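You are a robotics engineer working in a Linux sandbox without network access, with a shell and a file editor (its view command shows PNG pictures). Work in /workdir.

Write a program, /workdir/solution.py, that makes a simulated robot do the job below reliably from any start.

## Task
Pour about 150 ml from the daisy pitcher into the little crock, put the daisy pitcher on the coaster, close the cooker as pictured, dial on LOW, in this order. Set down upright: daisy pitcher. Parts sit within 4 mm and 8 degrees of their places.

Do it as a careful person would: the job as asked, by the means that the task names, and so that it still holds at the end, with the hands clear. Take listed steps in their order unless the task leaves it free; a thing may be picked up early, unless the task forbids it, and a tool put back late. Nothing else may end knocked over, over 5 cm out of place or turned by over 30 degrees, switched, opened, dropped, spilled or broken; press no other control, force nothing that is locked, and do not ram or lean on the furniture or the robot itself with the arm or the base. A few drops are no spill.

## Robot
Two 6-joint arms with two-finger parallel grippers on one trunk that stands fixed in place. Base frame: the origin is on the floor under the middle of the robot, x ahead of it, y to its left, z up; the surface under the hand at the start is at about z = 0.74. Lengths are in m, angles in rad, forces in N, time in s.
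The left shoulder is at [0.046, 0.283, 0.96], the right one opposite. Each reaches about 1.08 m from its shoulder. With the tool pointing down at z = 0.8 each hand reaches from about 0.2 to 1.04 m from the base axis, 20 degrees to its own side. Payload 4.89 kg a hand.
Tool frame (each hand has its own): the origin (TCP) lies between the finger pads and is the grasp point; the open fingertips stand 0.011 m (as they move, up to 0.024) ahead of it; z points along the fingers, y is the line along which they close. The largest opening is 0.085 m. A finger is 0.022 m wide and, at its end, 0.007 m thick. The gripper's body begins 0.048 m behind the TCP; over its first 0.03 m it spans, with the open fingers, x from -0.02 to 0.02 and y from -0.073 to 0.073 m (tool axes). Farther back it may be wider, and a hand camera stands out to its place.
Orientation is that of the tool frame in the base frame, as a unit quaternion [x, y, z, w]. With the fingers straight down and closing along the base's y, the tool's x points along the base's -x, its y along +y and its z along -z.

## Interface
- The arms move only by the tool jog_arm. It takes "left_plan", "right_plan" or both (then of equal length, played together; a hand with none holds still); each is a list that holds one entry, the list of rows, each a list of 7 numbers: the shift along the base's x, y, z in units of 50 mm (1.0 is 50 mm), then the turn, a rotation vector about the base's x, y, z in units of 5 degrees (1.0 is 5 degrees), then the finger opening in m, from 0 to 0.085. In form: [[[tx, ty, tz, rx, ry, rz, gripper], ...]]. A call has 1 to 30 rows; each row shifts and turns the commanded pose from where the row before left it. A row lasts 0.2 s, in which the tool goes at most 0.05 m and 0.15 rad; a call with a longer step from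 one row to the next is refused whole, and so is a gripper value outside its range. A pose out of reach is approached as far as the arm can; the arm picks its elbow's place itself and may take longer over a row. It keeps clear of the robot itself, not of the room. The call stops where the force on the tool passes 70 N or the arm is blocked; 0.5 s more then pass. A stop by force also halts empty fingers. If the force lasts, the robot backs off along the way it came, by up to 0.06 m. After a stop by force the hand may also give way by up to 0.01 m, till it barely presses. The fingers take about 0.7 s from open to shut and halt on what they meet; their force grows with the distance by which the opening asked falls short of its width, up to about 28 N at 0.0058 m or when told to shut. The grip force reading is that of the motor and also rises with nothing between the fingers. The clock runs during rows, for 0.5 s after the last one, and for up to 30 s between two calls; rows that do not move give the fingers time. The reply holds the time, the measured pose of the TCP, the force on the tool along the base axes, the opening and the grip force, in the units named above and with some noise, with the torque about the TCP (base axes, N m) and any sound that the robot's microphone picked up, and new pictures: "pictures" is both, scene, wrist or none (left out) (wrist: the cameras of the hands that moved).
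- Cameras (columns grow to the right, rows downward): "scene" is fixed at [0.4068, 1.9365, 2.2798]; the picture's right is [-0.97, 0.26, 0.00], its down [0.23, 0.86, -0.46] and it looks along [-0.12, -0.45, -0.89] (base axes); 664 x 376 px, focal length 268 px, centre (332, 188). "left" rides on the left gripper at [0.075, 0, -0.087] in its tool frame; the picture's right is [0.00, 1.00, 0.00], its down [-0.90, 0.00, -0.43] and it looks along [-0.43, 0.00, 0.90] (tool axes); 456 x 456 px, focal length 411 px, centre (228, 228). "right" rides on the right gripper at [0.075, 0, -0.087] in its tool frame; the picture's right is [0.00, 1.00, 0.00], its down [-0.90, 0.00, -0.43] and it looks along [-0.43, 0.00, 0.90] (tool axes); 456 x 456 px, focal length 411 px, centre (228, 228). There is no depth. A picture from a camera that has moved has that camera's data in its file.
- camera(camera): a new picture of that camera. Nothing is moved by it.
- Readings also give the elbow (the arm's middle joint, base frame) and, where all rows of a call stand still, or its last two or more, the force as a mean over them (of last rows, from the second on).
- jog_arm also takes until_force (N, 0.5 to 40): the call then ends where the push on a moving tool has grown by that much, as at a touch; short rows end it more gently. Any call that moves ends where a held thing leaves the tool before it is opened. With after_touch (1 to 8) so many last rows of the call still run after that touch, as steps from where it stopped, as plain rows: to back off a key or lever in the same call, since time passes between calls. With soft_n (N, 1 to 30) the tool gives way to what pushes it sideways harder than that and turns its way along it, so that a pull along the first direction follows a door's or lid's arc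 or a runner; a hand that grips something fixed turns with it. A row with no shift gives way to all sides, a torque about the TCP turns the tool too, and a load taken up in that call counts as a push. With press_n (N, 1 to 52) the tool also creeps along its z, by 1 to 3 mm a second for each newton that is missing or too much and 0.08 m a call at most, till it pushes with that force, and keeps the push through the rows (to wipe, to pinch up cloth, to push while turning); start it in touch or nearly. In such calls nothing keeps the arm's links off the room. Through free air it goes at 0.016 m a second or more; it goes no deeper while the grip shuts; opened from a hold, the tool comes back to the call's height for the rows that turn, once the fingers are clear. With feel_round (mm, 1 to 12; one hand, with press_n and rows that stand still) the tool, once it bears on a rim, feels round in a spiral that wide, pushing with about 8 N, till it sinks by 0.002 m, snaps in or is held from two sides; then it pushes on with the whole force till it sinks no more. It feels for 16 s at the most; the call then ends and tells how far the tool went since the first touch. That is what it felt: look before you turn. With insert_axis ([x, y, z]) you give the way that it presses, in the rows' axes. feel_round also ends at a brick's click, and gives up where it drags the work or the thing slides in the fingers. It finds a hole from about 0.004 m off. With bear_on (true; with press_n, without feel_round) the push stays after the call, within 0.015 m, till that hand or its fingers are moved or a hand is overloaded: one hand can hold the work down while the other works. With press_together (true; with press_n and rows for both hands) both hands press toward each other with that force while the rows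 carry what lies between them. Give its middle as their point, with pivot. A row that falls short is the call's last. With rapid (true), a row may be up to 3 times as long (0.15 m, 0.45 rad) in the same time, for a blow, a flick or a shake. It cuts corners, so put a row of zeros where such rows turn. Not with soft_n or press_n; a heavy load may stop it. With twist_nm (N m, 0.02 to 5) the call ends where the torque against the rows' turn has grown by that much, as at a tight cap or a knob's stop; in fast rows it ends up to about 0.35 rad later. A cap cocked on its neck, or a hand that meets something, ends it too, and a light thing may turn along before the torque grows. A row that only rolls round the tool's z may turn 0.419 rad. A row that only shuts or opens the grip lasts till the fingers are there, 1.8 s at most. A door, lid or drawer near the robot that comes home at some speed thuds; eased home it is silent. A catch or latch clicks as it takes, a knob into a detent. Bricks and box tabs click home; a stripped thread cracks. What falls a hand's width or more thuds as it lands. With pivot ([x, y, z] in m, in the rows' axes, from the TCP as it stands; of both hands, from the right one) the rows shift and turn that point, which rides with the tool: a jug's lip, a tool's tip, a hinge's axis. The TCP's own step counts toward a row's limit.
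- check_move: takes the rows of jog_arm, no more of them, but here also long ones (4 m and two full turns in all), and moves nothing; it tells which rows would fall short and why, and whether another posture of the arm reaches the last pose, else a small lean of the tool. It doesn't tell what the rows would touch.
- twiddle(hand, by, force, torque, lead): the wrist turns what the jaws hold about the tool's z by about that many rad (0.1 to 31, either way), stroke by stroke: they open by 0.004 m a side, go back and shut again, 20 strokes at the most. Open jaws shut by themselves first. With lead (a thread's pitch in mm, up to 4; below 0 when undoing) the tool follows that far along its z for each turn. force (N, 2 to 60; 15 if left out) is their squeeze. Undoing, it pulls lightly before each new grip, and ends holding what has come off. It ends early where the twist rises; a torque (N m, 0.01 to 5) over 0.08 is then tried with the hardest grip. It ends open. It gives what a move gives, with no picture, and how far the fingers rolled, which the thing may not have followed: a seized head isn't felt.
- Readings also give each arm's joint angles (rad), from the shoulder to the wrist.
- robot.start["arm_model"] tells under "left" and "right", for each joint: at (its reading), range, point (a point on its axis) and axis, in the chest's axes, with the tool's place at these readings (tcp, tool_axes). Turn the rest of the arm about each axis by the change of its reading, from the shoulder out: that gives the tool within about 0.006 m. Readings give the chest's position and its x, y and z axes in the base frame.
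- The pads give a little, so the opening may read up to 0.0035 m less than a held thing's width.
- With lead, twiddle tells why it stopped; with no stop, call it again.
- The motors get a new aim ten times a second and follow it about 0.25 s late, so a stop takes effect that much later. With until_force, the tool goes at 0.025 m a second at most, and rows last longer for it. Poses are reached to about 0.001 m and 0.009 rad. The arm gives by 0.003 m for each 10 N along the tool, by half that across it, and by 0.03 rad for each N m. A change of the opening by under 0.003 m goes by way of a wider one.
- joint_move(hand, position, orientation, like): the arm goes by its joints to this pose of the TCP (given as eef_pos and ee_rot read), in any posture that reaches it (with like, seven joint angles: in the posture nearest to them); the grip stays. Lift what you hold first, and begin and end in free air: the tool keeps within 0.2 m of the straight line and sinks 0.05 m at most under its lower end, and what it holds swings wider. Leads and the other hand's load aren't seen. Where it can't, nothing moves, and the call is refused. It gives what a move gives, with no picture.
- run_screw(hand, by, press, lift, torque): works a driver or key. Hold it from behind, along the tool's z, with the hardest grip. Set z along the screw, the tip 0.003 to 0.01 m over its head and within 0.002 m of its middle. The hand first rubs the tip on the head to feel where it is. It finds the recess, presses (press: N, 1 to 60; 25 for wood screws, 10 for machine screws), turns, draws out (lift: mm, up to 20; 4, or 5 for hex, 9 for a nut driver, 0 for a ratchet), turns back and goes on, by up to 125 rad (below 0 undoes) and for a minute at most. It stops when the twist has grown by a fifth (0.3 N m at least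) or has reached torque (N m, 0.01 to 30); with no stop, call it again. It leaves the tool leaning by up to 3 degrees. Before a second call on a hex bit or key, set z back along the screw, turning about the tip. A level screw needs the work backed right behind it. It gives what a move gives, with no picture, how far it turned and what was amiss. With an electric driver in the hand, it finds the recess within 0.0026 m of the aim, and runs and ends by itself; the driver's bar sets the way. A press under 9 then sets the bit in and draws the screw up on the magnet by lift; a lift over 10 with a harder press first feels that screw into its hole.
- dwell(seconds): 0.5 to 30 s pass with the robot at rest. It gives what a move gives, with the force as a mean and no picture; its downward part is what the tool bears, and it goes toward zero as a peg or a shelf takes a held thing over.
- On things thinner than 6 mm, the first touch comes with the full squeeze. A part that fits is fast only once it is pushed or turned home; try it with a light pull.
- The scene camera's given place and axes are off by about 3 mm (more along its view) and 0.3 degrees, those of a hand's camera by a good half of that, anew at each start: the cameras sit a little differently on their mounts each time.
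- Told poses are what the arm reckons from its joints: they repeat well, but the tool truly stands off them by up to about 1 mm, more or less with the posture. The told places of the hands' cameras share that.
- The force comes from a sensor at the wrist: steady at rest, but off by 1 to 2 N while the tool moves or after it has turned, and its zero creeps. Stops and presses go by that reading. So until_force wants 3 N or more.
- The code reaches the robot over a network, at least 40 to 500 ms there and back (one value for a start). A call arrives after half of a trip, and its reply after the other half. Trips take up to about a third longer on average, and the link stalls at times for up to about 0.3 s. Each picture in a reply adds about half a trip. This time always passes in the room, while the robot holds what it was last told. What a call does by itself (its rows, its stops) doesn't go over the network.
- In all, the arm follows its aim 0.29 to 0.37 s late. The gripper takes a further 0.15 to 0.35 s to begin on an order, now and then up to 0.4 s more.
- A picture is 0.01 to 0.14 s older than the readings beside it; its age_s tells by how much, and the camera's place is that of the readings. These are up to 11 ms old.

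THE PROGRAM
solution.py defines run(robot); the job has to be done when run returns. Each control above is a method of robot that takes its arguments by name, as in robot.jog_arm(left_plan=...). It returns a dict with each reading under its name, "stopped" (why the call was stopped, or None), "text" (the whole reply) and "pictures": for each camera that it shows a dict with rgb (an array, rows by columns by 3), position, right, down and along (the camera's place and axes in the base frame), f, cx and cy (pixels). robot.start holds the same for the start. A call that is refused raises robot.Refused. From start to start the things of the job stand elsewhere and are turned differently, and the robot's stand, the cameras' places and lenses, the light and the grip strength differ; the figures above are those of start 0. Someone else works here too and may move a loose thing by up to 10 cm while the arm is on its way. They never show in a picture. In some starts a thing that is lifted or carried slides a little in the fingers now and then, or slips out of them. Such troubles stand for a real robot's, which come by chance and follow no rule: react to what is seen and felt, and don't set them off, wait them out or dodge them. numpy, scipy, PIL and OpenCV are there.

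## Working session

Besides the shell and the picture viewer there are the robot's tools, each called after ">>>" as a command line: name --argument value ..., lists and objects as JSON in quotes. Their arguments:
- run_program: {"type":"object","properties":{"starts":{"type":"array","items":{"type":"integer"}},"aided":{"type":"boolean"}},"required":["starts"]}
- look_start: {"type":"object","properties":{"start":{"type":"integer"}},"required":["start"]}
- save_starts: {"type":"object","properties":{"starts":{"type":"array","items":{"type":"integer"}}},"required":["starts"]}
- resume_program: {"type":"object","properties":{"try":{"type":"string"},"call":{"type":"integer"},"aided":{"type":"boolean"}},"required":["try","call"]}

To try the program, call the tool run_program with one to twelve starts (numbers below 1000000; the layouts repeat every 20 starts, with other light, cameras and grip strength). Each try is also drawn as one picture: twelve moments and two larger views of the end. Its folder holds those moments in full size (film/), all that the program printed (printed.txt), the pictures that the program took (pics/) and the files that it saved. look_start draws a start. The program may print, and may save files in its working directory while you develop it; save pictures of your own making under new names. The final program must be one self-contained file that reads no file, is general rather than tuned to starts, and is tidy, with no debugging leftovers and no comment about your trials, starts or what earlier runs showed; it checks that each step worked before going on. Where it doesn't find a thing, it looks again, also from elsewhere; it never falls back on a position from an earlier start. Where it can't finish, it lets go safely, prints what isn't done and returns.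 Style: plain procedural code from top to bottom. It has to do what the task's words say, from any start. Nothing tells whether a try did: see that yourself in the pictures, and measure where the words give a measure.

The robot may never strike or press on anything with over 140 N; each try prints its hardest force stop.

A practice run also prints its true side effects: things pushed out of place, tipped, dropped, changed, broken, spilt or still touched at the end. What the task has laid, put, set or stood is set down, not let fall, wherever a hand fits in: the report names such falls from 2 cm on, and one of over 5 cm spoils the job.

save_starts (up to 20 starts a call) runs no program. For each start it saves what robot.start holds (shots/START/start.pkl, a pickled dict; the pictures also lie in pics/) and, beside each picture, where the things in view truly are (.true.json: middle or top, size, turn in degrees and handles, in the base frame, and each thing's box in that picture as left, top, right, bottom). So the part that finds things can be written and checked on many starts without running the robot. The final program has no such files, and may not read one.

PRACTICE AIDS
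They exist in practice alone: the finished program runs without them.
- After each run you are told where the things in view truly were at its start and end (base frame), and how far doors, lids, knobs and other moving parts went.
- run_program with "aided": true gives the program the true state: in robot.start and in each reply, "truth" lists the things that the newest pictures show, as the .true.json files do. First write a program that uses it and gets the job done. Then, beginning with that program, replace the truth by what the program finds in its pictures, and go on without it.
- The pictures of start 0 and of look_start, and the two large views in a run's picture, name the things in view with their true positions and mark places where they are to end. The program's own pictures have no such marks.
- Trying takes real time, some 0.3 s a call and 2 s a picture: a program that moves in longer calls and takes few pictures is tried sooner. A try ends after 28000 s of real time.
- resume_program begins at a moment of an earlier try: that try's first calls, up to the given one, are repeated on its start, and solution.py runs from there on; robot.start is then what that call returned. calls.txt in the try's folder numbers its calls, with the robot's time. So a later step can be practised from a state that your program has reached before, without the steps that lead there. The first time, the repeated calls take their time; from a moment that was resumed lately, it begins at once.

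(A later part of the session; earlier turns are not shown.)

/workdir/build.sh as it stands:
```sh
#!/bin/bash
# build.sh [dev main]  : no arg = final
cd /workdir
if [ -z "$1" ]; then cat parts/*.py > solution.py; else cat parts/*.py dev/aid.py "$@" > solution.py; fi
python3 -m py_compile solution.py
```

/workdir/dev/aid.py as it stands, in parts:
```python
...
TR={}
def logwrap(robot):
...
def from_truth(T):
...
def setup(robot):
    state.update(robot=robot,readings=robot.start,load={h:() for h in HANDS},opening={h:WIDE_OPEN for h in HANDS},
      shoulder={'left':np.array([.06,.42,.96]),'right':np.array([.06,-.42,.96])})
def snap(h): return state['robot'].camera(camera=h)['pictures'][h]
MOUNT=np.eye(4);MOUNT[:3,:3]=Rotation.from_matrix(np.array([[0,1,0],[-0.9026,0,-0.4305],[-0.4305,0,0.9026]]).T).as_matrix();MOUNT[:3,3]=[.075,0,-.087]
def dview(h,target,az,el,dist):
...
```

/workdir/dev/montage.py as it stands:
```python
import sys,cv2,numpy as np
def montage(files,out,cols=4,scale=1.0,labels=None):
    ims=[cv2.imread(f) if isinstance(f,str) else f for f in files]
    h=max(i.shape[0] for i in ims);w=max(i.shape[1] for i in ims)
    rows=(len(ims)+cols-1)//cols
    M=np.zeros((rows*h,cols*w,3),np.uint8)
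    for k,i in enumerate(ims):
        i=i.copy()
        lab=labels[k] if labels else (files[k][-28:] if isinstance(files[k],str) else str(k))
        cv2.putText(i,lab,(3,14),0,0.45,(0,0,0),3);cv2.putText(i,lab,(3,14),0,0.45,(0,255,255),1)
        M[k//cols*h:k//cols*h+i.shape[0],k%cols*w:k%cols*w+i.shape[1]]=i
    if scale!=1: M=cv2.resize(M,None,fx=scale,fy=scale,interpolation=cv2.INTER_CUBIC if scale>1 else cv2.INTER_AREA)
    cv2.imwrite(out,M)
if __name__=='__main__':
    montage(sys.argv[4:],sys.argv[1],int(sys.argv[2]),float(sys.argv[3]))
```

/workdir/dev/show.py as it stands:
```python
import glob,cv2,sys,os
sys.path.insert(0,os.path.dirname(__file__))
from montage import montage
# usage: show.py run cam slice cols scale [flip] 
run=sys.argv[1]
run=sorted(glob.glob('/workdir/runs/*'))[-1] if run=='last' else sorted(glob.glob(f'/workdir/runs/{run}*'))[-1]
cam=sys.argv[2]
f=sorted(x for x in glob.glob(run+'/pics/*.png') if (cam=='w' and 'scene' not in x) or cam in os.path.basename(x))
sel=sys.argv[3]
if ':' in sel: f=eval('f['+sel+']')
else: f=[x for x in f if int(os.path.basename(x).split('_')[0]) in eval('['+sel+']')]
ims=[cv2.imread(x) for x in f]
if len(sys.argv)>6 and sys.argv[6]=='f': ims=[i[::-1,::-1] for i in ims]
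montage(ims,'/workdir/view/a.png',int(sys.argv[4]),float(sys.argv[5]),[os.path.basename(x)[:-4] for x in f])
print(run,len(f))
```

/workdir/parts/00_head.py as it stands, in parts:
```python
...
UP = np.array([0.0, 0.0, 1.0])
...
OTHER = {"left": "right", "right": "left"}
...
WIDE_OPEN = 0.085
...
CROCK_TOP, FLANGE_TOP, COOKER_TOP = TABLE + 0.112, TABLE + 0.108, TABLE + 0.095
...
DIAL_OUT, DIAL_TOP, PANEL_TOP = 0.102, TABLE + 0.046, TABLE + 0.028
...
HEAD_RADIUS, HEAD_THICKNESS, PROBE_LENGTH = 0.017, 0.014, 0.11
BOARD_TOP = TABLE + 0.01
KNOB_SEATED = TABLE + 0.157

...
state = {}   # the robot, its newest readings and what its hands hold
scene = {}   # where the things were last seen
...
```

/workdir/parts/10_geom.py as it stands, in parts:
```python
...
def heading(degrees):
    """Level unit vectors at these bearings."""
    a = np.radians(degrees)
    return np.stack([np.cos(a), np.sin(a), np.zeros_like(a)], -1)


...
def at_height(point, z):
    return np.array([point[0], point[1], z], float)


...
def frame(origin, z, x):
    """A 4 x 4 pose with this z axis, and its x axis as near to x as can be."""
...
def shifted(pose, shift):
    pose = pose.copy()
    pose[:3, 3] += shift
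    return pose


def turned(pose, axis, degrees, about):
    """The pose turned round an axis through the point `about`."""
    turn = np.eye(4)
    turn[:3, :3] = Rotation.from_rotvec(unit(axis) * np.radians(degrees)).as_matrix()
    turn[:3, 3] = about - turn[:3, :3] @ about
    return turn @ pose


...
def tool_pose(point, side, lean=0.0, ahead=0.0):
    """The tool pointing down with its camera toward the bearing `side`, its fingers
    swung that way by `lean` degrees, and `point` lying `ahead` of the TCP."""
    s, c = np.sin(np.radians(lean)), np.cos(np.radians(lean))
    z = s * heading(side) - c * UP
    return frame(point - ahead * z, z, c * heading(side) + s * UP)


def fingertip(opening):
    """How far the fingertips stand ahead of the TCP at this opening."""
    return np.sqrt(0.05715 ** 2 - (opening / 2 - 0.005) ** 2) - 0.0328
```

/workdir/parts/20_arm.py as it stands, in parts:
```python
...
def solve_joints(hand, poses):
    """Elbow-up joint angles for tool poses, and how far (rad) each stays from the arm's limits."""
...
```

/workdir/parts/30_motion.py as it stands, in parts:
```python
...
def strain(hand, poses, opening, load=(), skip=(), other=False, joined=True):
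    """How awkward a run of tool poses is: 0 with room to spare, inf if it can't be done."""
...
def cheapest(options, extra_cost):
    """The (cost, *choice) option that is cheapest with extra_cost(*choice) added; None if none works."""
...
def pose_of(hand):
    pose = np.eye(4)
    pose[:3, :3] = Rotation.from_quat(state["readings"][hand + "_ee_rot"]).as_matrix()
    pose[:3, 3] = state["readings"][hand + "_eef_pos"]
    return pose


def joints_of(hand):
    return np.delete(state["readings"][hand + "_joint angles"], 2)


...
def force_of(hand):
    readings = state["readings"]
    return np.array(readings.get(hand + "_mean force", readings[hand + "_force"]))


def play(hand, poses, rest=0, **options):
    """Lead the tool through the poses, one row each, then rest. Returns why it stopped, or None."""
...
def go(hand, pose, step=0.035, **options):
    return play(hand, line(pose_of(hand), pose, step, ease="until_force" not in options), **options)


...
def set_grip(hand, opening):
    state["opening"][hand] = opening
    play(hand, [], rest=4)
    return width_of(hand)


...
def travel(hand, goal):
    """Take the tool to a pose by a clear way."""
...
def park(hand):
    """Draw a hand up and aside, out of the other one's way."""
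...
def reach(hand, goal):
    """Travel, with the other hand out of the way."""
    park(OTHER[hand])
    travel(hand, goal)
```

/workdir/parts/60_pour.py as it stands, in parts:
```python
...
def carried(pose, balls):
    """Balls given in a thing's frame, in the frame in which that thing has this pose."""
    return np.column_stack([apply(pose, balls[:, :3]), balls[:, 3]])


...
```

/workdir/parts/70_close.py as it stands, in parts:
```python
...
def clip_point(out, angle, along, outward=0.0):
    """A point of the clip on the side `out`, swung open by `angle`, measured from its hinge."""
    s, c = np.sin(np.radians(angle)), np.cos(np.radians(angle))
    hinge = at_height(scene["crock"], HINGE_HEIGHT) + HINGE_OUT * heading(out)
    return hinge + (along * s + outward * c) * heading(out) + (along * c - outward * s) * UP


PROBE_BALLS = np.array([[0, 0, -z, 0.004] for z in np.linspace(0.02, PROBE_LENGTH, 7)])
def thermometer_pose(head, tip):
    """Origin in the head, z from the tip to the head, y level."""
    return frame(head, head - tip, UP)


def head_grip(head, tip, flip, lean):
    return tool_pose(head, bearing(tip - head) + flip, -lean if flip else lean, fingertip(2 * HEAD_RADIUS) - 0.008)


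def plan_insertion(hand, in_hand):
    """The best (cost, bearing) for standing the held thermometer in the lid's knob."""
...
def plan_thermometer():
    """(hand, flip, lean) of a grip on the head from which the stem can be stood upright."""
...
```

View /workdir/view/a.png

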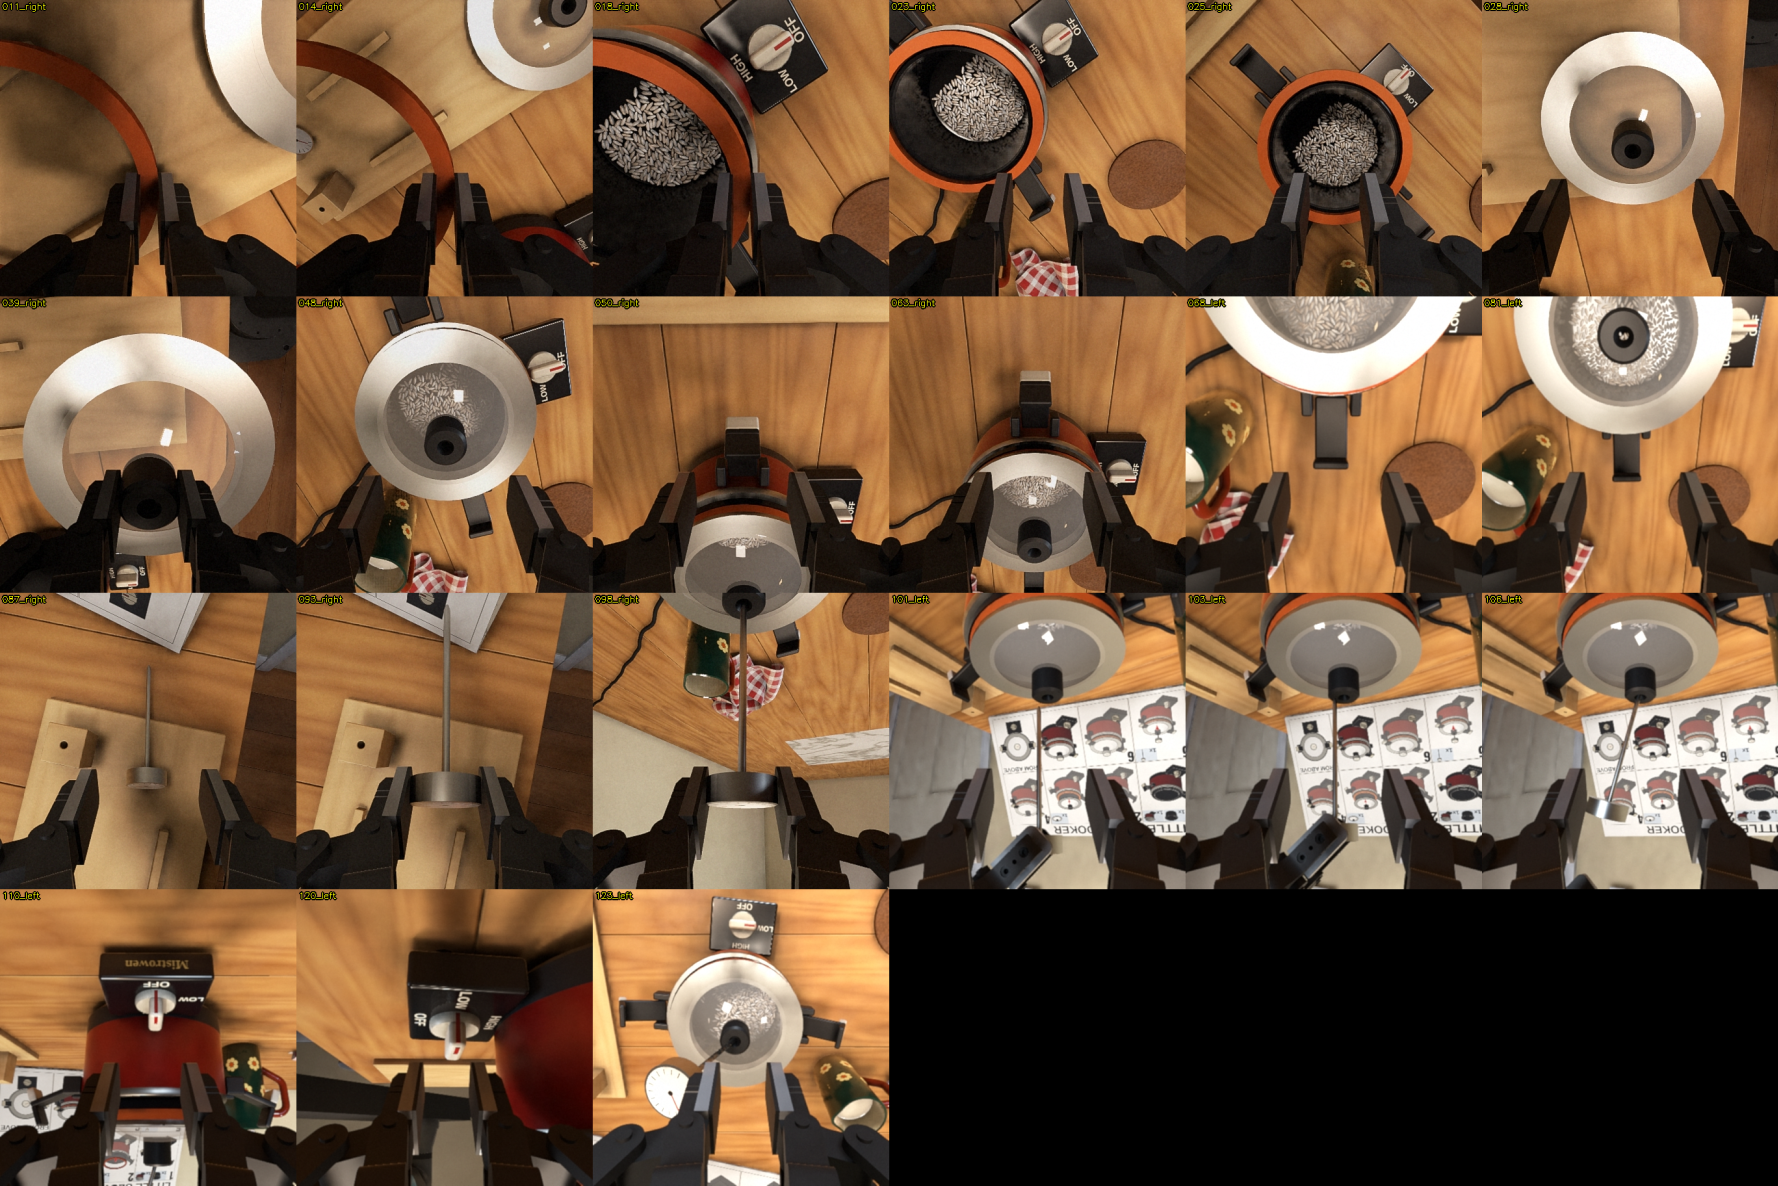

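```bash
cd /workdir
sed -i 's/KNOB_SEATED = TABLE + 0.157/KNOB_SEATED = TABLE + 0.156/' parts/00_head.py
cat > dev/m3.py <<'E'
def show(n): t=TR[n];print('   TRUE',n,t.get('centre'),t.get('yaw'),t.get('tilt'),t.get('now'))
def run(robot):
    global VERB
    robot=logwrap(robot);setup(robot);snap('scene');from_truth(TR);del scene['seal'];del scene['pitcher']
    VERB=False
    for h,out in (('right',scene['front']+90),('left',scene['front']-90)):
        hinge=clip_point(out,0,0);ax=heading(out+90)
        state['opening'][h]=.04
        for k,(a0,steps,l0) in enumerate([(70,(40,20,12,8,4,0,-3),35)] if h=='right' else [(70,(35,),0),(35,(10,0,-3),0)]):
            g=tool_pose(clip_point(out,a0,.045,.001),out if h=='right' else out+180,-l0 if h=='right' else l0,fingertip(.024)-.008)
            if k==0: reach(h,shifted(g,-.06*g[:3,2]))
            go(h,g);set_grip(h,.02);last=a0
            for a in steps:
                play(h,[turned(g,ax,b-a0,hinge) for b in np.linspace(last,a,2+(last-a)//6)[1:]]);last=a
                print(a,TR[h+' lid clip']['now'],force_of(h),state['readings'][h+'_torque'],TR['little crock']['centre'])
            set_grip(h,.04);show(h+' lid clip')
        go(h,shifted(pose_of(h),.08*UP));snap(h);show(h+' lid clip');show('little crock')
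    scene['lid']=np.array(TR['little cooker lid']['centre'])+.025*UP
    h,flip,lean=plan_thermometer();print(h,flip,lean);o=OTHER[h];head,tip=scene['thermometer'];g=head_grip(head,tip,flip,lean)
    state['opening'][h]=.05
    reach(h,shifted(g,.1*UP));go(h,g);set_grip(h,0);del scene['thermometer']
    ih=np.linalg.inv(pose_of(h))@thermometer_pose(head,tip);state['load'][h]=carried(ih,PROBE_BALLS)
    go(h,shifted(g,.1*UP));VERB=True
    _,turn=plan_insertion(h,ih);p=frame(scene["lid"] + HEAD_THICKNESS / 2 * UP, UP, heading(turn))@np.linalg.inv(ih)
    travel(h,shifted(p,.115*UP));show('dial thermometer')
    go(h,shifted(p,-.005*UP),.005,until_force=6);print(p[:3,3]);show('dial thermometer');set_grip(h,.055);go(h,shifted(pose_of(h),-.06*p[:3,2]));snap(h);show('dial thermometer')
    scene['crock']=at_height(TR['little crock']['centre'],CROCK_TOP);scene['front']=TR['little crock']['yaw']-90
    h='left';D=at_height(scene['crock'],DIAL_TOP)+DIAL_OUT*heading(scene['front'])
    state['opening'][h]=.03
    g=tool_pose(D+.003*UP,scene['front'],-45,fingertip(.01)-.008)
    reach(h,shifted(g,-.06*g[:3,2]));go(h,g);set_grip(h,.006)
    for a in (30,60,90):
        play(h,[turned(g,UP,-b,D) for b in np.linspace(a-30,a,6)[1:]]);show('little cooker dial')
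    set_grip(h,.022);g=pose_of(h);go(h,shifted(g,-.04*g[:3,2]));show('little cooker dial');show('little crock')
    state['opening'][h]=.085
    dview(h,scene['lid'],135,80,.22)
E
./build.sh dev/m3.py
```

```text
(no output)
```

>>> resume_program --try "007_start1" --call 38 --aided true

```text
start 1: the program crashed; ended at 68 s after 1 calls; force stops 0; side effects: none; picture: runs/008_start1/film.png
truly, at the start (base frame, m): daisy pitcher middle [0.836, -0.079, 0.8], turned -128.0 degrees; little crock middle [0.647, -0.11, 0.811], turned -135.0 degrees; coaster top [0.728, 0.127, 0.746], turned 45.0 degrees; little slow cooker middle [0.627, -0.09, 0.788], turned -135.0 degrees; lid seal middle [0.462, -0.316, 0.764], turned -135.0 degrees; little cooker lid middle [0.352, -0.18, 0.775], turned -145.0 degrees; dial thermometer middle [0.554, -0.424, 0.755], turned -123.0 degrees; left lid clip middle [0.725, -0.032, 0.833], turned to 70.0 degrees (shut 0.0, open 70.0); little cooker dial middle [0.575, -0.038, 0.777], turned to 0.0 degrees (shut 0.0, open 180.0); right lid clip middle [0.569, -0.188, 0.833], turned to 70.0 degrees (shut 0.0, open 70.0); coaster middle [0.728, 0.127, 0.743], turned -135.0 degrees
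truly, at the end (base frame, m): daisy pitcher middle [0.836, -0.079, 0.8], turned -128.0 degrees; little crock middle [0.647, -0.11, 0.811], turned -135.0 degrees; coaster top [0.728, 0.127, 0.746], turned 45.0 degrees; little slow cooker middle [0.627, -0.09, 0.788], turned -135.0 degrees; lid seal middle [0.647, -0.11, 0.852], turned -136.0 degrees; little cooker lid middle [0.647, -0.11, 0.871], turned -157.0 degrees; right lid clip middle [0.569, -0.188, 0.833], turned to 70.0 degrees (shut 0.0, open 70.0); left lid clip middle [0.725, -0.032, 0.833], turned to 70.0 degrees (shut 0.0, open 70.0); little cooker dial middle [0.575, -0.038, 0.777], turned to 0.0 degrees (shut 0.0, open 180.0); coaster middle [0.728, 0.127, 0.743], turned -135.0 degrees; drying board middle [0.438, -0.291, 0.767], turned -135.0 degrees; slow cooker leaflet middle [0.824, -0.465, 0.873], turned -150.0 degrees; napkin middle [1.001, 0.018, 0.761], its own corners [[1.074, 0.053, 0.741], [1.052, -0.04, 0.741], [0.911, -0.049, 0.741], [0.907, 0.044, 0.741]], 27% lying open; little slow cooker cord middle [1.018, -0.223, 0.757]
truly, parts that move: left lid clip turns from 0 (shut) to 70 (open) degrees: 70 at the start, 70 to 70 on the way, 70 at the end; little cooker dial turns from 0 (shut) to 180 (open) degrees: 0 at the start, 0 to 0 on the way, 0 at the end; right lid clip turns from 0 (shut) to 70 (open) degrees: 70 at the start, 70 to 70 on the way, 70 at the end
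Traceback (most recent call last):
  File "solution.py", line 748, in run
    robot=logwrap(robot);setup(robot);snap('scene');from_truth(TR);del scene['seal'];del scene['pitcher']
                                                    ~~~~~~~~~~^^^^
  File "solution.py", line 725, in from_truth
    t=T['dial thermometer'];a=heading(t['yaw']-90)*np.sin(np.radians(t['tilt']))+UP*np.cos(np.radians(t['tilt']))
      ~^^^^^^^^^^^^^^^^^^^^
KeyError: 'dial thermometer'
```

```bash
cd /workdir; python3 dev/show.py last w -4: 4 1;  head -n 26 runs/008*/printed.txt
```

```text
/workdir/runs/008_start1 1
Traceback (most recent call last):
  File "solution.py", line 748, in run
    robot=logwrap(robot);setup(robot);snap('scene');from_truth(TR);del scene['seal'];del scene['pitcher']
                                                    ~~~~~~~~~~^^^^
  File "solution.py", line 725, in from_truth
    t=T['dial thermometer'];a=heading(t['yaw']-90)*np.sin(np.radians(t['tilt']))+UP*np.cos(np.radians(t['tilt']))
      ~^^^^^^^^^^^^^^^^^^^^
KeyError: 'dial thermometer'
```

View /workdir/view/a.png

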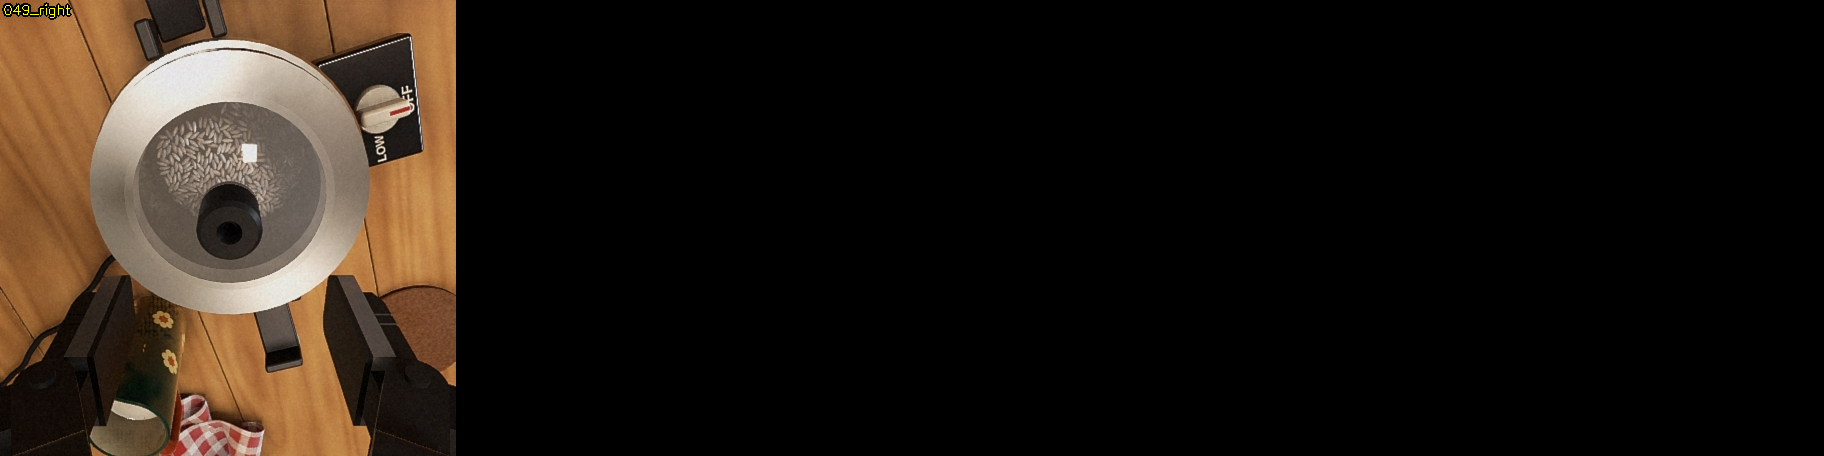

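```bash
cd /workdir; sed -i "s/snap('scene');from_truth/TR['dial thermometer']={'centre':[0.554,-0.424,0.755],'yaw':-123.,'tilt':76};from_truth/" dev/m3.py; ./build.sh dev/m3.py
```

```text
(no output)
```

>>> resume_program --try "007_start1" --call 38 --aided true

```text
start 1: the program ran to its end; ended at 194 s after 50 calls; force stops 0; side effects: none; picture: runs/009_start1/film.png
truly, at the start (base frame, m): daisy pitcher middle [0.836, -0.079, 0.8], turned -128.0 degrees; little crock middle [0.647, -0.11, 0.811], turned -135.0 degrees; coaster top [0.728, 0.127, 0.746], turned 45.0 degrees; little slow cooker middle [0.627, -0.09, 0.788], turned -135.0 degrees; lid seal middle [0.462, -0.316, 0.764], turned -135.0 degrees; little cooker lid middle [0.352, -0.18, 0.775], turned -145.0 degrees; dial thermometer middle [0.554, -0.424, 0.755], turned -123.0 degrees; left lid clip middle [0.725, -0.032, 0.833], turned to 70.0 degrees (shut 0.0, open 70.0); little cooker dial middle [0.575, -0.038, 0.777], turned to 0.0 degrees (shut 0.0, open 180.0); right lid clip middle [0.569, -0.188, 0.833], turned to 70.0 degrees (shut 0.0, open 70.0); coaster middle [0.728, 0.127, 0.743], turned -135.0 degrees
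truly, at the end (base frame, m): daisy pitcher middle [0.836, -0.079, 0.8], turned -128.0 degrees; little crock middle [0.643, -0.12, 0.811], turned -143.0 degrees; coaster top [0.728, 0.127, 0.746], turned 45.0 degrees; little slow cooker middle [0.625, -0.098, 0.788], turned -143.0 degrees; lid seal middle [0.642, -0.12, 0.852], turned -144.0 degrees; little cooker lid middle [0.643, -0.121, 0.871], turned -166.0 degrees; dial thermometer middle [0.643, -0.12, 0.85], turned 110.0 degrees; right lid clip middle [0.577, -0.17, 0.851], turned to -0.0 degrees (shut 0.0, open 70.0); left lid clip middle [0.708, -0.071, 0.851], turned to 0.0 degrees (shut 0.0, open 70.0); little cooker dial middle [0.581, -0.039, 0.777], turned to 88.8 degrees (shut 0.0, open 180.0); drying board middle [0.438, -0.291, 0.767], turned -135.0 degrees; coaster middle [0.728, 0.127, 0.743], turned -135.0 degrees; slow cooker leaflet middle [0.824, -0.465, 0.873], turned -150.0 degrees
truly, parts that move: left lid clip turns from 0 (shut) to 70 (open) degrees: 70 at the start, -0 to 70 on the way, 0 at the end; little cooker dial turns from 0 (shut) to 180 (open) degrees: 0 at the start, 0 to 88.8 on the way, 88.8 at the end; right lid clip turns from 0 (shut) to 70 (open) degrees: 70 at the start, -0 to 70 on the way, -0 at the end
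11]
-3 -0.0 [-10.8  -7.2   7.7] [-0.08, 0.16, 0.03] [0.647, -0.11, 0.811]
   TRUE right lid clip [0.589, -0.168, 0.851] None None 0.0
   TRUE right lid clip [0.589, -0.168, 0.851] None None 0.0
   TRUE little crock [0.647, -0.11, 0.811] -135.0 0 None
35 35.1 [ 1.8  3.3 -1.8] [0.18, -0.37, -0.2] [0.647, -0.11, 0.811]
   TRUE left lid clip [0.717, -0.04, 0.847] None None 35.0
10 11.4 [-0.4 -0.5 -6. ] [0.05, -0.08, 0.17] [0.647, -0.11, 0.811]
0 1.6 [-1.   0.4 -6.5] [0.04, -0.06, 0.08] [0.647, -0.11, 0.811]
-3 -0.0 [-1.3  2.6 -6. ] [-0.22, -0.32, -0.2] [0.646, -0.111, 0.812]
   TRUE left lid clip [0.706, -0.053, 0.851] None None 0.0
   TRUE left lid clip [0.706, -0.053, 0.851] None None 0.0
   TRUE little crock [0.647, -0.11, 0.811] -135.0 0 None
right 0 30
 #34 151.0 r 30 [0.6367, -0.1149, 1.1084] F [-0.2, 0.8, -0.1] w 0.0337 44.5 
 #35 152.4 r 3 [0.6371, -0.1146, 1.0283] F [0.3, 0.6, 0.2] w 0.0337 44.7 
   TRUE dial thermometer [0.647, -0.111, 0.965] 117.0 0 None
 #36 158.3 r 24 [0.6372, -0.1144, 0.9126] F [-0.3, -0.2, 0.5] w 0.0337 44.8 ['stopped in row 24 (right hand): the force on the tool changed by as much as']
[ 0.6368 -0.1151  0.9136]
   TRUE dial thermometer [0.647, -0.11, 0.85] 117.0 1 None
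 #37 160.6 r 4 [0.6371, -0.1145, 0.9126] F [-0.4, -0.3, 0.0] w 0.0551 0.0 
 #38 162.0 r 3 [0.5967, -0.13, 0.9536] F [0.2, 0.6, -0.6] w 0.0551 0.0 
   TRUE dial thermometer [0.647, -0.111, 0.85] 117.0 0 None
 #40 167.9 r 23 [0.4076, -0.5126, 1.2208] F [1.3, -0.7, 0.3] w 0.0551 0.1 
 #41 173.8 l 25 [0.5366, 0.0006, 0.8429] F [0.9, -0.1, -0.4] w 0.0297 0.0 
 #42 175.2 l 3 [0.5663, -0.0295, 0.8008] F [0.5, 0.2, -0.5] w 0.0297 0.1 
 #43 177.7 l 4 [0.5676, -0.0289, 0.8005] F [1.5, 2.3, -0.2] w 0.0099 26.7 
 #44 179.6 l 5 [0.572, -0.0262, 0.8007] F [4.7, 3.7, -0.3] w 0.0099 27.0 
   TRUE little cooker dial [0.574, -0.038, 0.777] None None 0.0
 #45 181.4 l 5 [0.5771, -0.0269, 0.8008] F [3.6, 4.6, -0.3] w 0.0099 26.8 
   TRUE little cooker dial [0.574, -0.038, 0.777] None None 0.0
 #46 183.3 l 5 [0.5853, -0.0306, 0.8016] F [7.7, 2.7, -1.0] w 0.0099 27.8 
   TRUE little cooker dial [0.574, -0.038, 0.777] None None 0.0
 #47 186.2 l 4 [0.5854, -0.0284, 0.8007] F [0.7, 5.5, -0.9] w 0.0211 0.1 ['heard: click']
 #48 187.4 l 2 [0.6016, -0.0093, 0.8278] F [1.0, -0.6, -0.6] w 0.0215 0.2 
   TRUE little cooker dial [0.574, -0.038, 0.777] None None 0.0
   TRUE little crock [0.643, -0.12, 0.811] -143.0 0 None
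 #49 193.2 l 24 [0.6258, -0.1264, 1.0063] F [3.0, -0.1, 1.7] w 0.0851 0.1
```

```bash
cd /workdir; python3 dev/show.py last w -4: 4 1;  head -n 24 runs/009*/printed.txt
```

```text
/workdir/runs/009_start1 4
40 41.5 [-3.1 -2.6 -2.5] [-0.06, 0.13, -0.03] [0.647, -0.11, 0.811]
20 19.6 [-4.6 -2.2 -0.2] [0.08, 0.23, -0.06] [0.647, -0.11, 0.811]
12 11.2 [-3.2 -1.5 -0.1] [0.11, 0.21, -0.12] [0.647, -0.11, 0.811]
8 6.7 [-4.3  0.6  2.4] [-0.2, 0.02, 0.04] [0.647, -0.11, 0.811]
4 2.9 [-3.9  0.1  2.9] [-0.16, 0.08, -0.03] [0.647, -0.11, 0.811]
0 -0.0 [-7.3 -2.7  3.3] [0.03, -0.08, 0.12] [0.647, -0.11, 0.811]
-3 -0.0 [-10.8  -7.2   7.7] [-0.08, 0.16, 0.03] [0.647, -0.11, 0.811]
   TRUE right lid clip [0.589, -0.168, 0.851] None None 0.0
   TRUE right lid clip [0.589, -0.168, 0.851] None None 0.0
   TRUE little crock [0.647, -0.11, 0.811] -135.0 0 None
35 35.1 [ 1.8  3.3 -1.8] [0.18, -0.37, -0.2] [0.647, -0.11, 0.811]
   TRUE left lid clip [0.717, -0.04, 0.847] None None 35.0
10 11.4 [-0.4 -0.5 -6. ] [0.05, -0.08, 0.17] [0.647, -0.11, 0.811]
0 1.6 [-1.   0.4 -6.5] [0.04, -0.06, 0.08] [0.647, -0.11, 0.811]
-3 -0.0 [-1.3  2.6 -6. ] [-0.22, -0.32, -0.2] [0.646, -0.111, 0.812]
   TRUE left lid clip [0.706, -0.053, 0.851] None None 0.0
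   TRUE left lid clip [0.706, -0.053, 0.851] None None 0.0
   TRUE little crock [0.647, -0.11, 0.811] -135.0 0 None
right 0 30
 #34 151.0 r 30 [0.6367, -0.1149, 1.1084] F [-0.2, 0.8, -0.1] w 0.0337 44.5 
 #35 152.4 r 3 [0.6371, -0.1146, 1.0283] F [0.3, 0.6, 0.2] w 0.0337 44.7 
   TRUE dial thermometer [0.647, -0.111, 0.965] 117.0 0 None
 #36 158.3 r 24 [0.6372, -0.1144, 0.9126] F [-0.3, -0.2, 0.5] w 0.0337 44.8 ['stopped in row 24 (right hand): the force on the tool changed by as much as']
[ 0.6368 -0.1151  0.9136]
```

View /workdir/view/a.png

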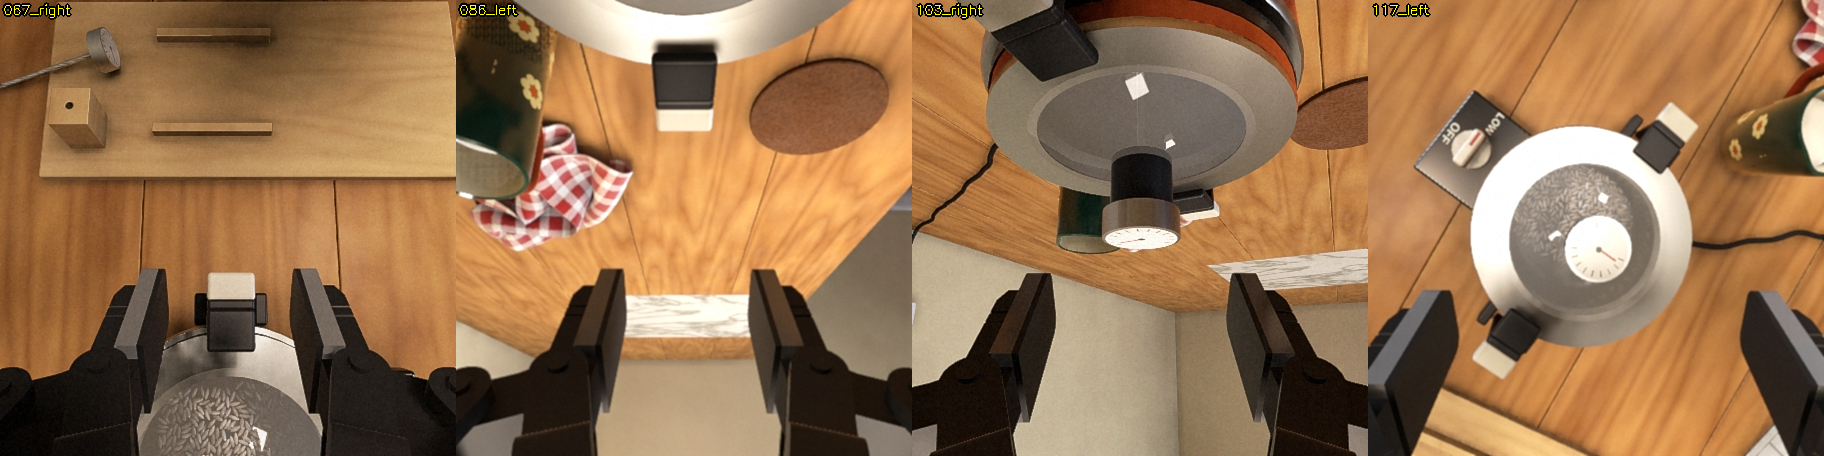

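```bash
cd /workdir
cat > dev/m4.py <<'E'
def run(robot):
    robot=logwrap(robot);setup(robot);TR['dial thermometer']={'centre':[0.554,-0.424,0.755],'yaw':-123.,'tilt':76};from_truth(TR);del scene['seal']
    h='right';f=scene['front'];D=at_height(scene['crock'],DIAL_TOP)+DIAL_OUT*heading(f);state['opening'][h]=.008
    def P(a,gap=0):
        corner=D+.0125*heading(f-a)+(.005+gap)*heading(f-a+90)
        return tool_pose(corner+.011*heading(f)+.011*heading(f+90)-.007*UP,f,0,fingertip(.008))
    travel(h,shifted(P(0,.005),.1*UP));go(h,P(0,.005));snap(h)
    for a0,a1 in ((0,15),(15,45),(45,75),(75,90)):
        play(h,[P(a) for a in np.linspace(a0,a1,4)]);print(TR['little cooker dial']['now'],TR['little crock']['centre'])
    snap(h);go(h,P(90,.004))
E
./build.sh dev/m4.py
```

```text
(no output)
```

>>> resume_program --try "007_start1" --call 38 --aided true

```text
start 1: the program ran to its end; ended at 82 s after 9 calls; force stops 0; side effects: none; picture: runs/010_start1/film.png
truly, at the start (base frame, m): daisy pitcher middle [0.836, -0.079, 0.8], turned -128.0 degrees; little crock middle [0.647, -0.11, 0.811], turned -135.0 degrees; coaster top [0.728, 0.127, 0.746], turned 45.0 degrees; little slow cooker middle [0.627, -0.09, 0.788], turned -135.0 degrees; lid seal middle [0.462, -0.316, 0.764], turned -135.0 degrees; little cooker lid middle [0.352, -0.18, 0.775], turned -145.0 degrees; dial thermometer middle [0.554, -0.424, 0.755], turned -123.0 degrees; left lid clip middle [0.725, -0.032, 0.833], turned to 70.0 degrees (shut 0.0, open 70.0); little cooker dial middle [0.575, -0.038, 0.777], turned to 0.0 degrees (shut 0.0, open 180.0); right lid clip middle [0.569, -0.188, 0.833], turned to 70.0 degrees (shut 0.0, open 70.0);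 coaster middle [0.728, 0.127, 0.743], turned -135.0 degrees
truly, at the end (base frame, m): daisy pitcher middle [0.836, -0.079, 0.8], turned -128.0 degrees; little crock middle [0.647, -0.11, 0.811], turned -135.0 degrees; coaster top [0.728, 0.127, 0.746], turned 45.0 degrees; little slow cooker middle [0.627, -0.09, 0.788], turned -135.0 degrees; little cooker lid middle [0.647, -0.11, 0.871], turned -157.0 degrees; little cooker dial middle [0.575, -0.038, 0.777], turned to 90.4 degrees (shut 0.0, open 180.0); left lid clip middle [0.725, -0.032, 0.833], turned to 70.0 degrees (shut 0.0, open 70.0); coaster middle [0.728, 0.127, 0.743], turned -135.0 degrees; drying board middle [0.438, -0.291, 0.767], turned -135.0 degrees; napkin middle [1.001, 0.018, 0.761], its own corners [[1.074, 0.053, 0.741], [1.052, -0.04, 0.741], [0.911, -0.049, 0.741], [0.907, 0.044, 0.741]], 27% lying open
truly, parts that move: left lid clip turns from 0 (shut) to 70 (open) degrees: 70 at the start, 70 to 70 on the way, 70 at the end; little cooker dial turns from 0 (shut) to 180 (open) degrees: 0 at the start, 0 to 90.4 on the way, 90.4 at the end; right lid clip turns from 0 (shut) to 70 (open) degrees: 70 at the start, 70 to 70 on the way, 70 at the end
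 #1 71.7 r 19 [0.5432, -0.0361, 0.9026] F [1.3, 0.3, 1.9] w 0.0079 0.1 
 #2 73.5 r 5 [0.5439, -0.0362, 0.8037] F [1.4, 0.3, 1.9] w 0.0079 0.1 
 #4 75.6 r 4 [0.5486, -0.0301, 0.803] F [0.3, -1.9, 1.6] w 0.0079 0.0 
2.7 [0.647, -0.11, 0.811]
 #5 77.2 r 4 [0.5545, -0.0247, 0.8039] F [0.9, 0.1, 1.4] w 0.0079 0.1 
44.9 [0.647, -0.11, 0.811]
 #6 78.9 r 4 [0.561, -0.0244, 0.8032] F [0.7, 0.4, 2.3] w 0.0079 0.0 
73.1 [0.647, -0.11, 0.811]
 #7 80.5 r 4 [0.5647, -0.0252, 0.803] F [0.1, 0.8, 1.8] w 0.0083 0.5 ['heard: click']
90.4 [0.647, -0.11, 0.811]
 #9 82.0 r 1 [0.5621, -0.0239, 0.8034] F [1.6, 0.3, 1.2] w 0.0079 0.0
```

```bash
cd /workdir; cat > dev/m5.py <<'E'
def vw(h,target,dist,els=(90,80,70,60),az0=None):
    opts=[];q0=joints_of(h)
    for el in els:
        for az in (np.arange(0.,360,30) if el<90 else [0.]):
            n=heading(az)*np.cos(np.radians(el))+UP*np.sin(np.radians(el))
            for roll in np.arange(0.,360,30):
                p=frame(target+dist*n,-n,heading(roll))@np.linalg.inv(MOUNT)
                opts.append((abs(els[0]-el)/10+np.abs(solve_joints(h,p)[0][0]-q0).max(),p))
    ch=cheapest(opts,lambda p:strain(h,[p],WIDE_OPEN,other=True))
    if ch is None: print('no view');return
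    travel(h,ch[0]);return snap(h)
def run(robot):
    global VERB;VERB=False
    robot=logwrap(robot);setup(robot)
    for h,pts in (('left',((.8,.3),(.5,.42))),('right',((.5,-.22),(.8,-.18)))):
        for x,y in pts:
            travel(h,frame(np.array([x,y,1.3]),-UP,heading(90.))@np.linalg.inv(MOUNT));snap(h)
    from_truth(TR)
    import json;json.dump(TR,open('truth.json','w'))
    park('left');h='right'
    th=sum(scene['thermometer'])/2
    vw(h,th,.27);vw(h,th,.25,(55,));vw(h,scene['seal'],.25);vw(h,scene['lid'],.24);vw(h,scene['crock'],.29)
    park(h);h='left'
    vw(h,scene['crock'],.29);vw(h,scene['pitcher'][:3,3],.2,(70,60,80,50));vw(h,scene['coaster'],.3)
E
./build.sh dev/m5.py
```

```text
(no output)
```

>>> run_program --starts '[20,26,35,37]' --aided true

```text
start 20: the program crashed; ended at 6 s after 1 calls; force stops 0; side effects: none; picture: runs/011_start20/film.png
truly, at the start (base frame, m): daisy pitcher middle [0.828, -0.072, 0.8], turned 155.0 degrees; little crock middle [0.718, 0.102, 0.811], turned -135.0 degrees; coaster top [0.799, 0.339, 0.746], turned 45.0 degrees; little slow cooker middle [0.698, 0.123, 0.788], turned -135.0 degrees; lid seal middle [0.561, -0.053, 0.764], turned -138.0 degrees; little cooker lid middle [0.437, 0.055, 0.775], turned -134.0 degrees; dial thermometer middle [0.694, -0.08, 0.755], turned 52.0 degrees; right lid clip middle [0.64, 0.024, 0.833], turned to 70.0 degrees (shut 0.0, open 70.0); little cooker dial middle [0.646, 0.175, 0.777], turned to 0.0 degrees (shut 0.0, open 180.0); drying board middle [0.537, -0.027, 0.767], turned -138.0 degrees; left lid clip middle [0.796, 0.18, 0.833], turned to 70.0 degrees (shut 0.0, open 70.0)
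truly, at the end (base frame, m): daisy pitcher middle [0.828, -0.072, 0.8], turned 155.0 degrees; little crock middle [0.718, 0.102, 0.811], turned -135.0 degrees; coaster top [0.799, 0.339, 0.746], turned 45.0 degrees; little slow cooker middle [0.698, 0.123, 0.788], turned -135.0 degrees; lid seal middle [0.561, -0.053, 0.764], turned -138.0 degrees; little cooker lid middle [0.437, 0.055, 0.775], turned -134.0 degrees; dial thermometer middle [0.694, -0.08, 0.755], turned 52.0 degrees; left lid clip middle [0.796, 0.18, 0.833], turned to 70.0 degrees (shut 0.0, open 70.0); little cooker dial middle [0.646, 0.175, 0.777], turned to 0.0 degrees (shut 0.0, open 180.0); coaster middle [0.799, 0.339, 0.743], turned -135.0 degrees; right lid clip middle [0.64, 0.024, 0.833], turned to 70.0 degrees (shut 0.0, open 70.0); drying board middle [0.537, -0.027, 0.767], turned -138.0 degrees
truly, parts that move: right lid clip turns from 0 (shut) to 70 (open) degrees: 70 at the start, 70 to 70 on the way, 70 at the end; little cooker dial turns from 0 (shut) to 180 (open) degrees: 0 at the start, 0 to 0 on the way, 0 at the end; left lid clip turns from 0 (shut) to 70 (open) degrees: 70 at the start, 70 to 70 on the way, 70 at the end
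Traceback (most recent call last):
  File "solution.py", line 761, in run
    travel(h,frame(np.array([x,y,1.3]),-UP,heading(90.))@np.linalg.inv(MOUNT));snap(h)
    ~~~~~~^^^^^^^^^^^^^^^^^^^^^^^^^^^^^^^^^^^^^^^^^^^^^^^^^^^^^^^^^^^^^^^^^^^^
  File "solution.py", line 410, in travel
    raise Trouble(f"the {hand} hand was held up ({stopped})")
<run_path>.Trouble: the left hand was held up (None)

start 26: the program crashed; ended at 7 s after 1 calls; force stops 0; side effects: none; picture: runs/011_start26/film.png
truly, at the start (base frame, m): daisy pitcher middle [0.895, 0.171, 0.8], turned 154.0 degrees; little crock middle [0.753, 0.067, 0.811], turned -135.0 degrees; coaster top [0.834, 0.304, 0.746], turned 45.0 degrees; little slow cooker middle [0.733, 0.087, 0.788], turned -135.0 degrees; lid seal middle [0.615, -0.108, 0.764], turned -138.0 degrees; little cooker lid middle [0.471, 0.006, 0.775], turned 135.0 degrees; dial thermometer middle [0.658, -0.208, 0.76], turned 148.0 degrees; right lid clip middle [0.675, -0.011, 0.833], turned to 70.0 degrees (shut 0.0, open 70.0); drying board middle [0.592, -0.082, 0.767], turned -138.0 degrees; little cooker dial middle [0.681, 0.139, 0.777], turned to 0.0 degrees (shut 0.0, open 180.0)
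truly, at the end (base frame, m): daisy pitcher middle [0.895, 0.171, 0.8], turned 154.0 degrees; little crock middle [0.753, 0.067, 0.811], turned -135.0 degrees; coaster top [0.834, 0.304, 0.746], turned 45.0 degrees; little slow cooker middle [0.733, 0.087, 0.788], turned -135.0 degrees; lid seal middle [0.615, -0.108, 0.764], turned -138.0 degrees; little cooker lid middle [0.471, 0.006, 0.775], turned 135.0 degrees; dial thermometer middle [0.658, -0.208, 0.76], turned 148.0 degrees; left lid clip middle [0.831, 0.145, 0.833], turned to 70.0 degrees (shut 0.0, open 70.0); right lid clip middle [0.675, -0.011, 0.833], turned to 70.0 degrees (shut 0.0, open 70.0); little cooker dial middle [0.681, 0.139, 0.777], turned to 0.0 degrees (shut 0.0, open 180.0); coaster middle [0.834, 0.304, 0.743], turned -135.0 degrees; drying board middle [0.592, -0.082, 0.767], turned -138.0 degrees
truly, parts that move: right lid clip turns from 0 (shut) to 70 (open) degrees: 70 at the start, 70 to 70 on the way, 70 at the end; little cooker dial turns from 0 (shut) to 180 (open) degrees: 0 at the start, 0 to 0 on the way, 0 at the end; left lid clip turns from 0 (shut) to 70 (open) degrees: 70 at the start, 70 to 70 on the way, 70 at the end
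Traceback (most recent call last):
  File "solution.py", line 761, in run
    travel(h,frame(np.array([x,y,1.3]),-UP,heading(90.))@np.linalg.inv(MOUNT));snap(h)
    ~~~~~~^^^^^^^^^^^^^^^^^^^^^^^^^^^^^^^^^^^^^^^^^^^^^^^^^^^^^^^^^^^^^^^^^^^^
  File "solution.py", line 410, in travel
    raise Trouble(f"the {hand} hand was held up ({stopped})")
<run_path>.Trouble: the left hand was held up (None)

start 35: the program crashed; ended at 6 s after 1 calls; force stops 0; side effects: none; picture: runs/011_start35/film.png
truly, at the start (base frame, m): daisy pitcher middle [1.007, 0.039, 0.8], turned -129.0 degrees; little crock middle [0.824, -0.004, 0.811], turned -135.0 degrees; coaster top [0.905, 0.233, 0.746], turned 45.0 degrees; little slow cooker middle [0.804, 0.016, 0.788], turned -135.0 degrees; lid seal middle [0.637, -0.179, 0.764], turned -130.0 degrees; little cooker lid middle [0.528, -0.086, 0.775], turned -130.0 degrees; dial thermometer middle [0.794, -0.233, 0.755], turned 120.0 degrees; right lid clip middle [0.746, -0.082, 0.833], turned to 70.0 degrees (shut 0.0, open 70.0); drying board middle [0.61, -0.156, 0.767], turned -130.0 degrees
truly, at the end (base frame, m): daisy pitcher middle [1.007, 0.039, 0.8], turned -129.0 degrees; little crock middle [0.824, -0.004, 0.811], turned -135.0 degrees; coaster top [0.905, 0.233, 0.746], turned 45.0 degrees; little slow cooker middle [0.804, 0.016, 0.788], turned -135.0 degrees; lid seal middle [0.637, -0.179, 0.764], turned -130.0 degrees; little cooker lid middle [0.528, -0.086, 0.775], turned -130.0 degrees; dial thermometer middle [0.794, -0.233, 0.755], turned 120.0 degrees; right lid clip middle [0.746, -0.082, 0.833], turned to 70.0 degrees (shut 0.0, open 70.0); drying board middle [0.61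, -0.156, 0.767], turned -130.0 degrees; left lid clip middle [0.902, 0.074, 0.833], turned to 70.0 degrees (shut 0.0, open 70.0); little cooker dial middle [0.752, 0.068, 0.777], turned to 0.0 degrees (shut 0.0, open 180.0); coaster middle [0.905, 0.233, 0.743], turned -135.0 degrees
truly, parts that move: right lid clip turns from 0 (shut) to 70 (open) degrees: 70 at the start, 70 to 70 on the way, 70 at the end; left lid clip turns from 0 (shut) to 70 (open) degrees: 70 at the start, 70 to 70 on the way, 70 at the end; little cooker dial turns from 0 (shut) to 180 (open) degrees: 0 at the start, 0 to 0 on the way, 0 at the end
Traceback (most recent call last):
  File "solution.py", line 761, in run
    travel(h,frame(np.array([x,y,1.3]),-UP,heading(90.))@np.linalg.inv(MOUNT));snap(h)
    ~~~~~~^^^^^^^^^^^^^^^^^^^^^^^^^^^^^^^^^^^^^^^^^^^^^^^^^^^^^^^^^^^^^^^^^^^^
  File "solution.py", line 410, in travel
    raise Trouble(f"the {hand} hand was held up ({stopped})")
<run_path>.Trouble: the left hand was held up (None)

start 37: the program crashed; ended at 6 s after 1 calls; force stops 0; side effects: none; picture: runs/011_start37/film.png
truly, at the start (base frame, m): daisy pitcher middle [0.636, 0.191, 0.8], turned -111.0 degrees; little crock middle [0.535, 0.03, 0.811], turned -90.0 degrees; coaster top [0.425, 0.255, 0.746], turned 90.0 degrees; little slow cooker middle [0.507, 0.03, 0.788], turned -90.0 degrees; lid seal middle [0.523, -0.25, 0.764], turned -90.0 degrees; little cooker lid middle [0.34, -0.237, 0.775], turned 47.0 degrees; dial thermometer middle [0.558, -0.052, 0.75], turned 87.0 degrees; left lid clip middle [0.535, 0.14, 0.833], turned to 70.0 degrees (shut 0.0, open 70.0); right lid clip middle [0.535, -0.08, 0.833], turned to 70.0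 degrees (shut 0.0, open 70.0); little cooker dial middle [0.433, 0.03, 0.777], turned to 0.0 degrees (shut 0.0, open 180.0); coaster middle [0.425, 0.255, 0.743], turned -90.0 degrees
truly, at the end (base frame, m): daisy pitcher middle [0.636, 0.191, 0.8], turned -111.0 degrees; little crock middle [0.535, 0.03, 0.811], turned -90.0 degrees; coaster top [0.425, 0.255, 0.746], turned 90.0 degrees; little slow cooker middle [0.507, 0.03, 0.788], turned -90.0 degrees; lid seal middle [0.523, -0.25, 0.764], turned -90.0 degrees; little cooker lid middle [0.34, -0.237, 0.775], turned 47.0 degrees; dial thermometer middle [0.558, -0.052, 0.75], turned 87.0 degrees; napkin middle [0.695, 0.371, 0.761], its own corners [[0.722, 0.447, 0.741], [0.772, 0.366, 0.741], [0.679, 0.259, 0.741], [0.61, 0.323, 0.741]], 27% lying open; left lid clip middle [0.535, 0.14, 0.833], turned to 70.0 degrees (shut 0.0, open 70.0); little slow cooker cord middle [0.878, 0.212, 0.757]; right lid clip middle [0.535, -0.08, 0.833], turned to 70.0 degrees (shut 0.0, open 70.0)
truly, parts that move: left lid clip turns from 0 (shut) to 70 (open) degrees: 70 at the start, 70 to 70 on the way, 70 at the end; right lid clip turns from 0 (shut) to 70 (open) degrees: 70 at the start, 70 to 70 on the way, 70 at the end; little cooker dial turns from 0 (shut) to 180 (open) degrees: 0 at the start, 0 to 0 on the way, 0 at the end
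Traceback (most recent call last):
  File "solution.py", line 761, in run
    travel(h,frame(np.array([x,y,1.3]),-UP,heading(90.))@np.linalg.inv(MOUNT));snap(h)
    ~~~~~~^^^^^^^^^^^^^^^^^^^^^^^^^^^^^^^^^^^^^^^^^^^^^^^^^^^^^^^^^^^^^^^^^^^^
  File "solution.py", line 410, in travel
    raise Trouble(f"the {hand} hand was held up ({stopped})")
<run_path>.Trouble: the left hand was held up (None)
```

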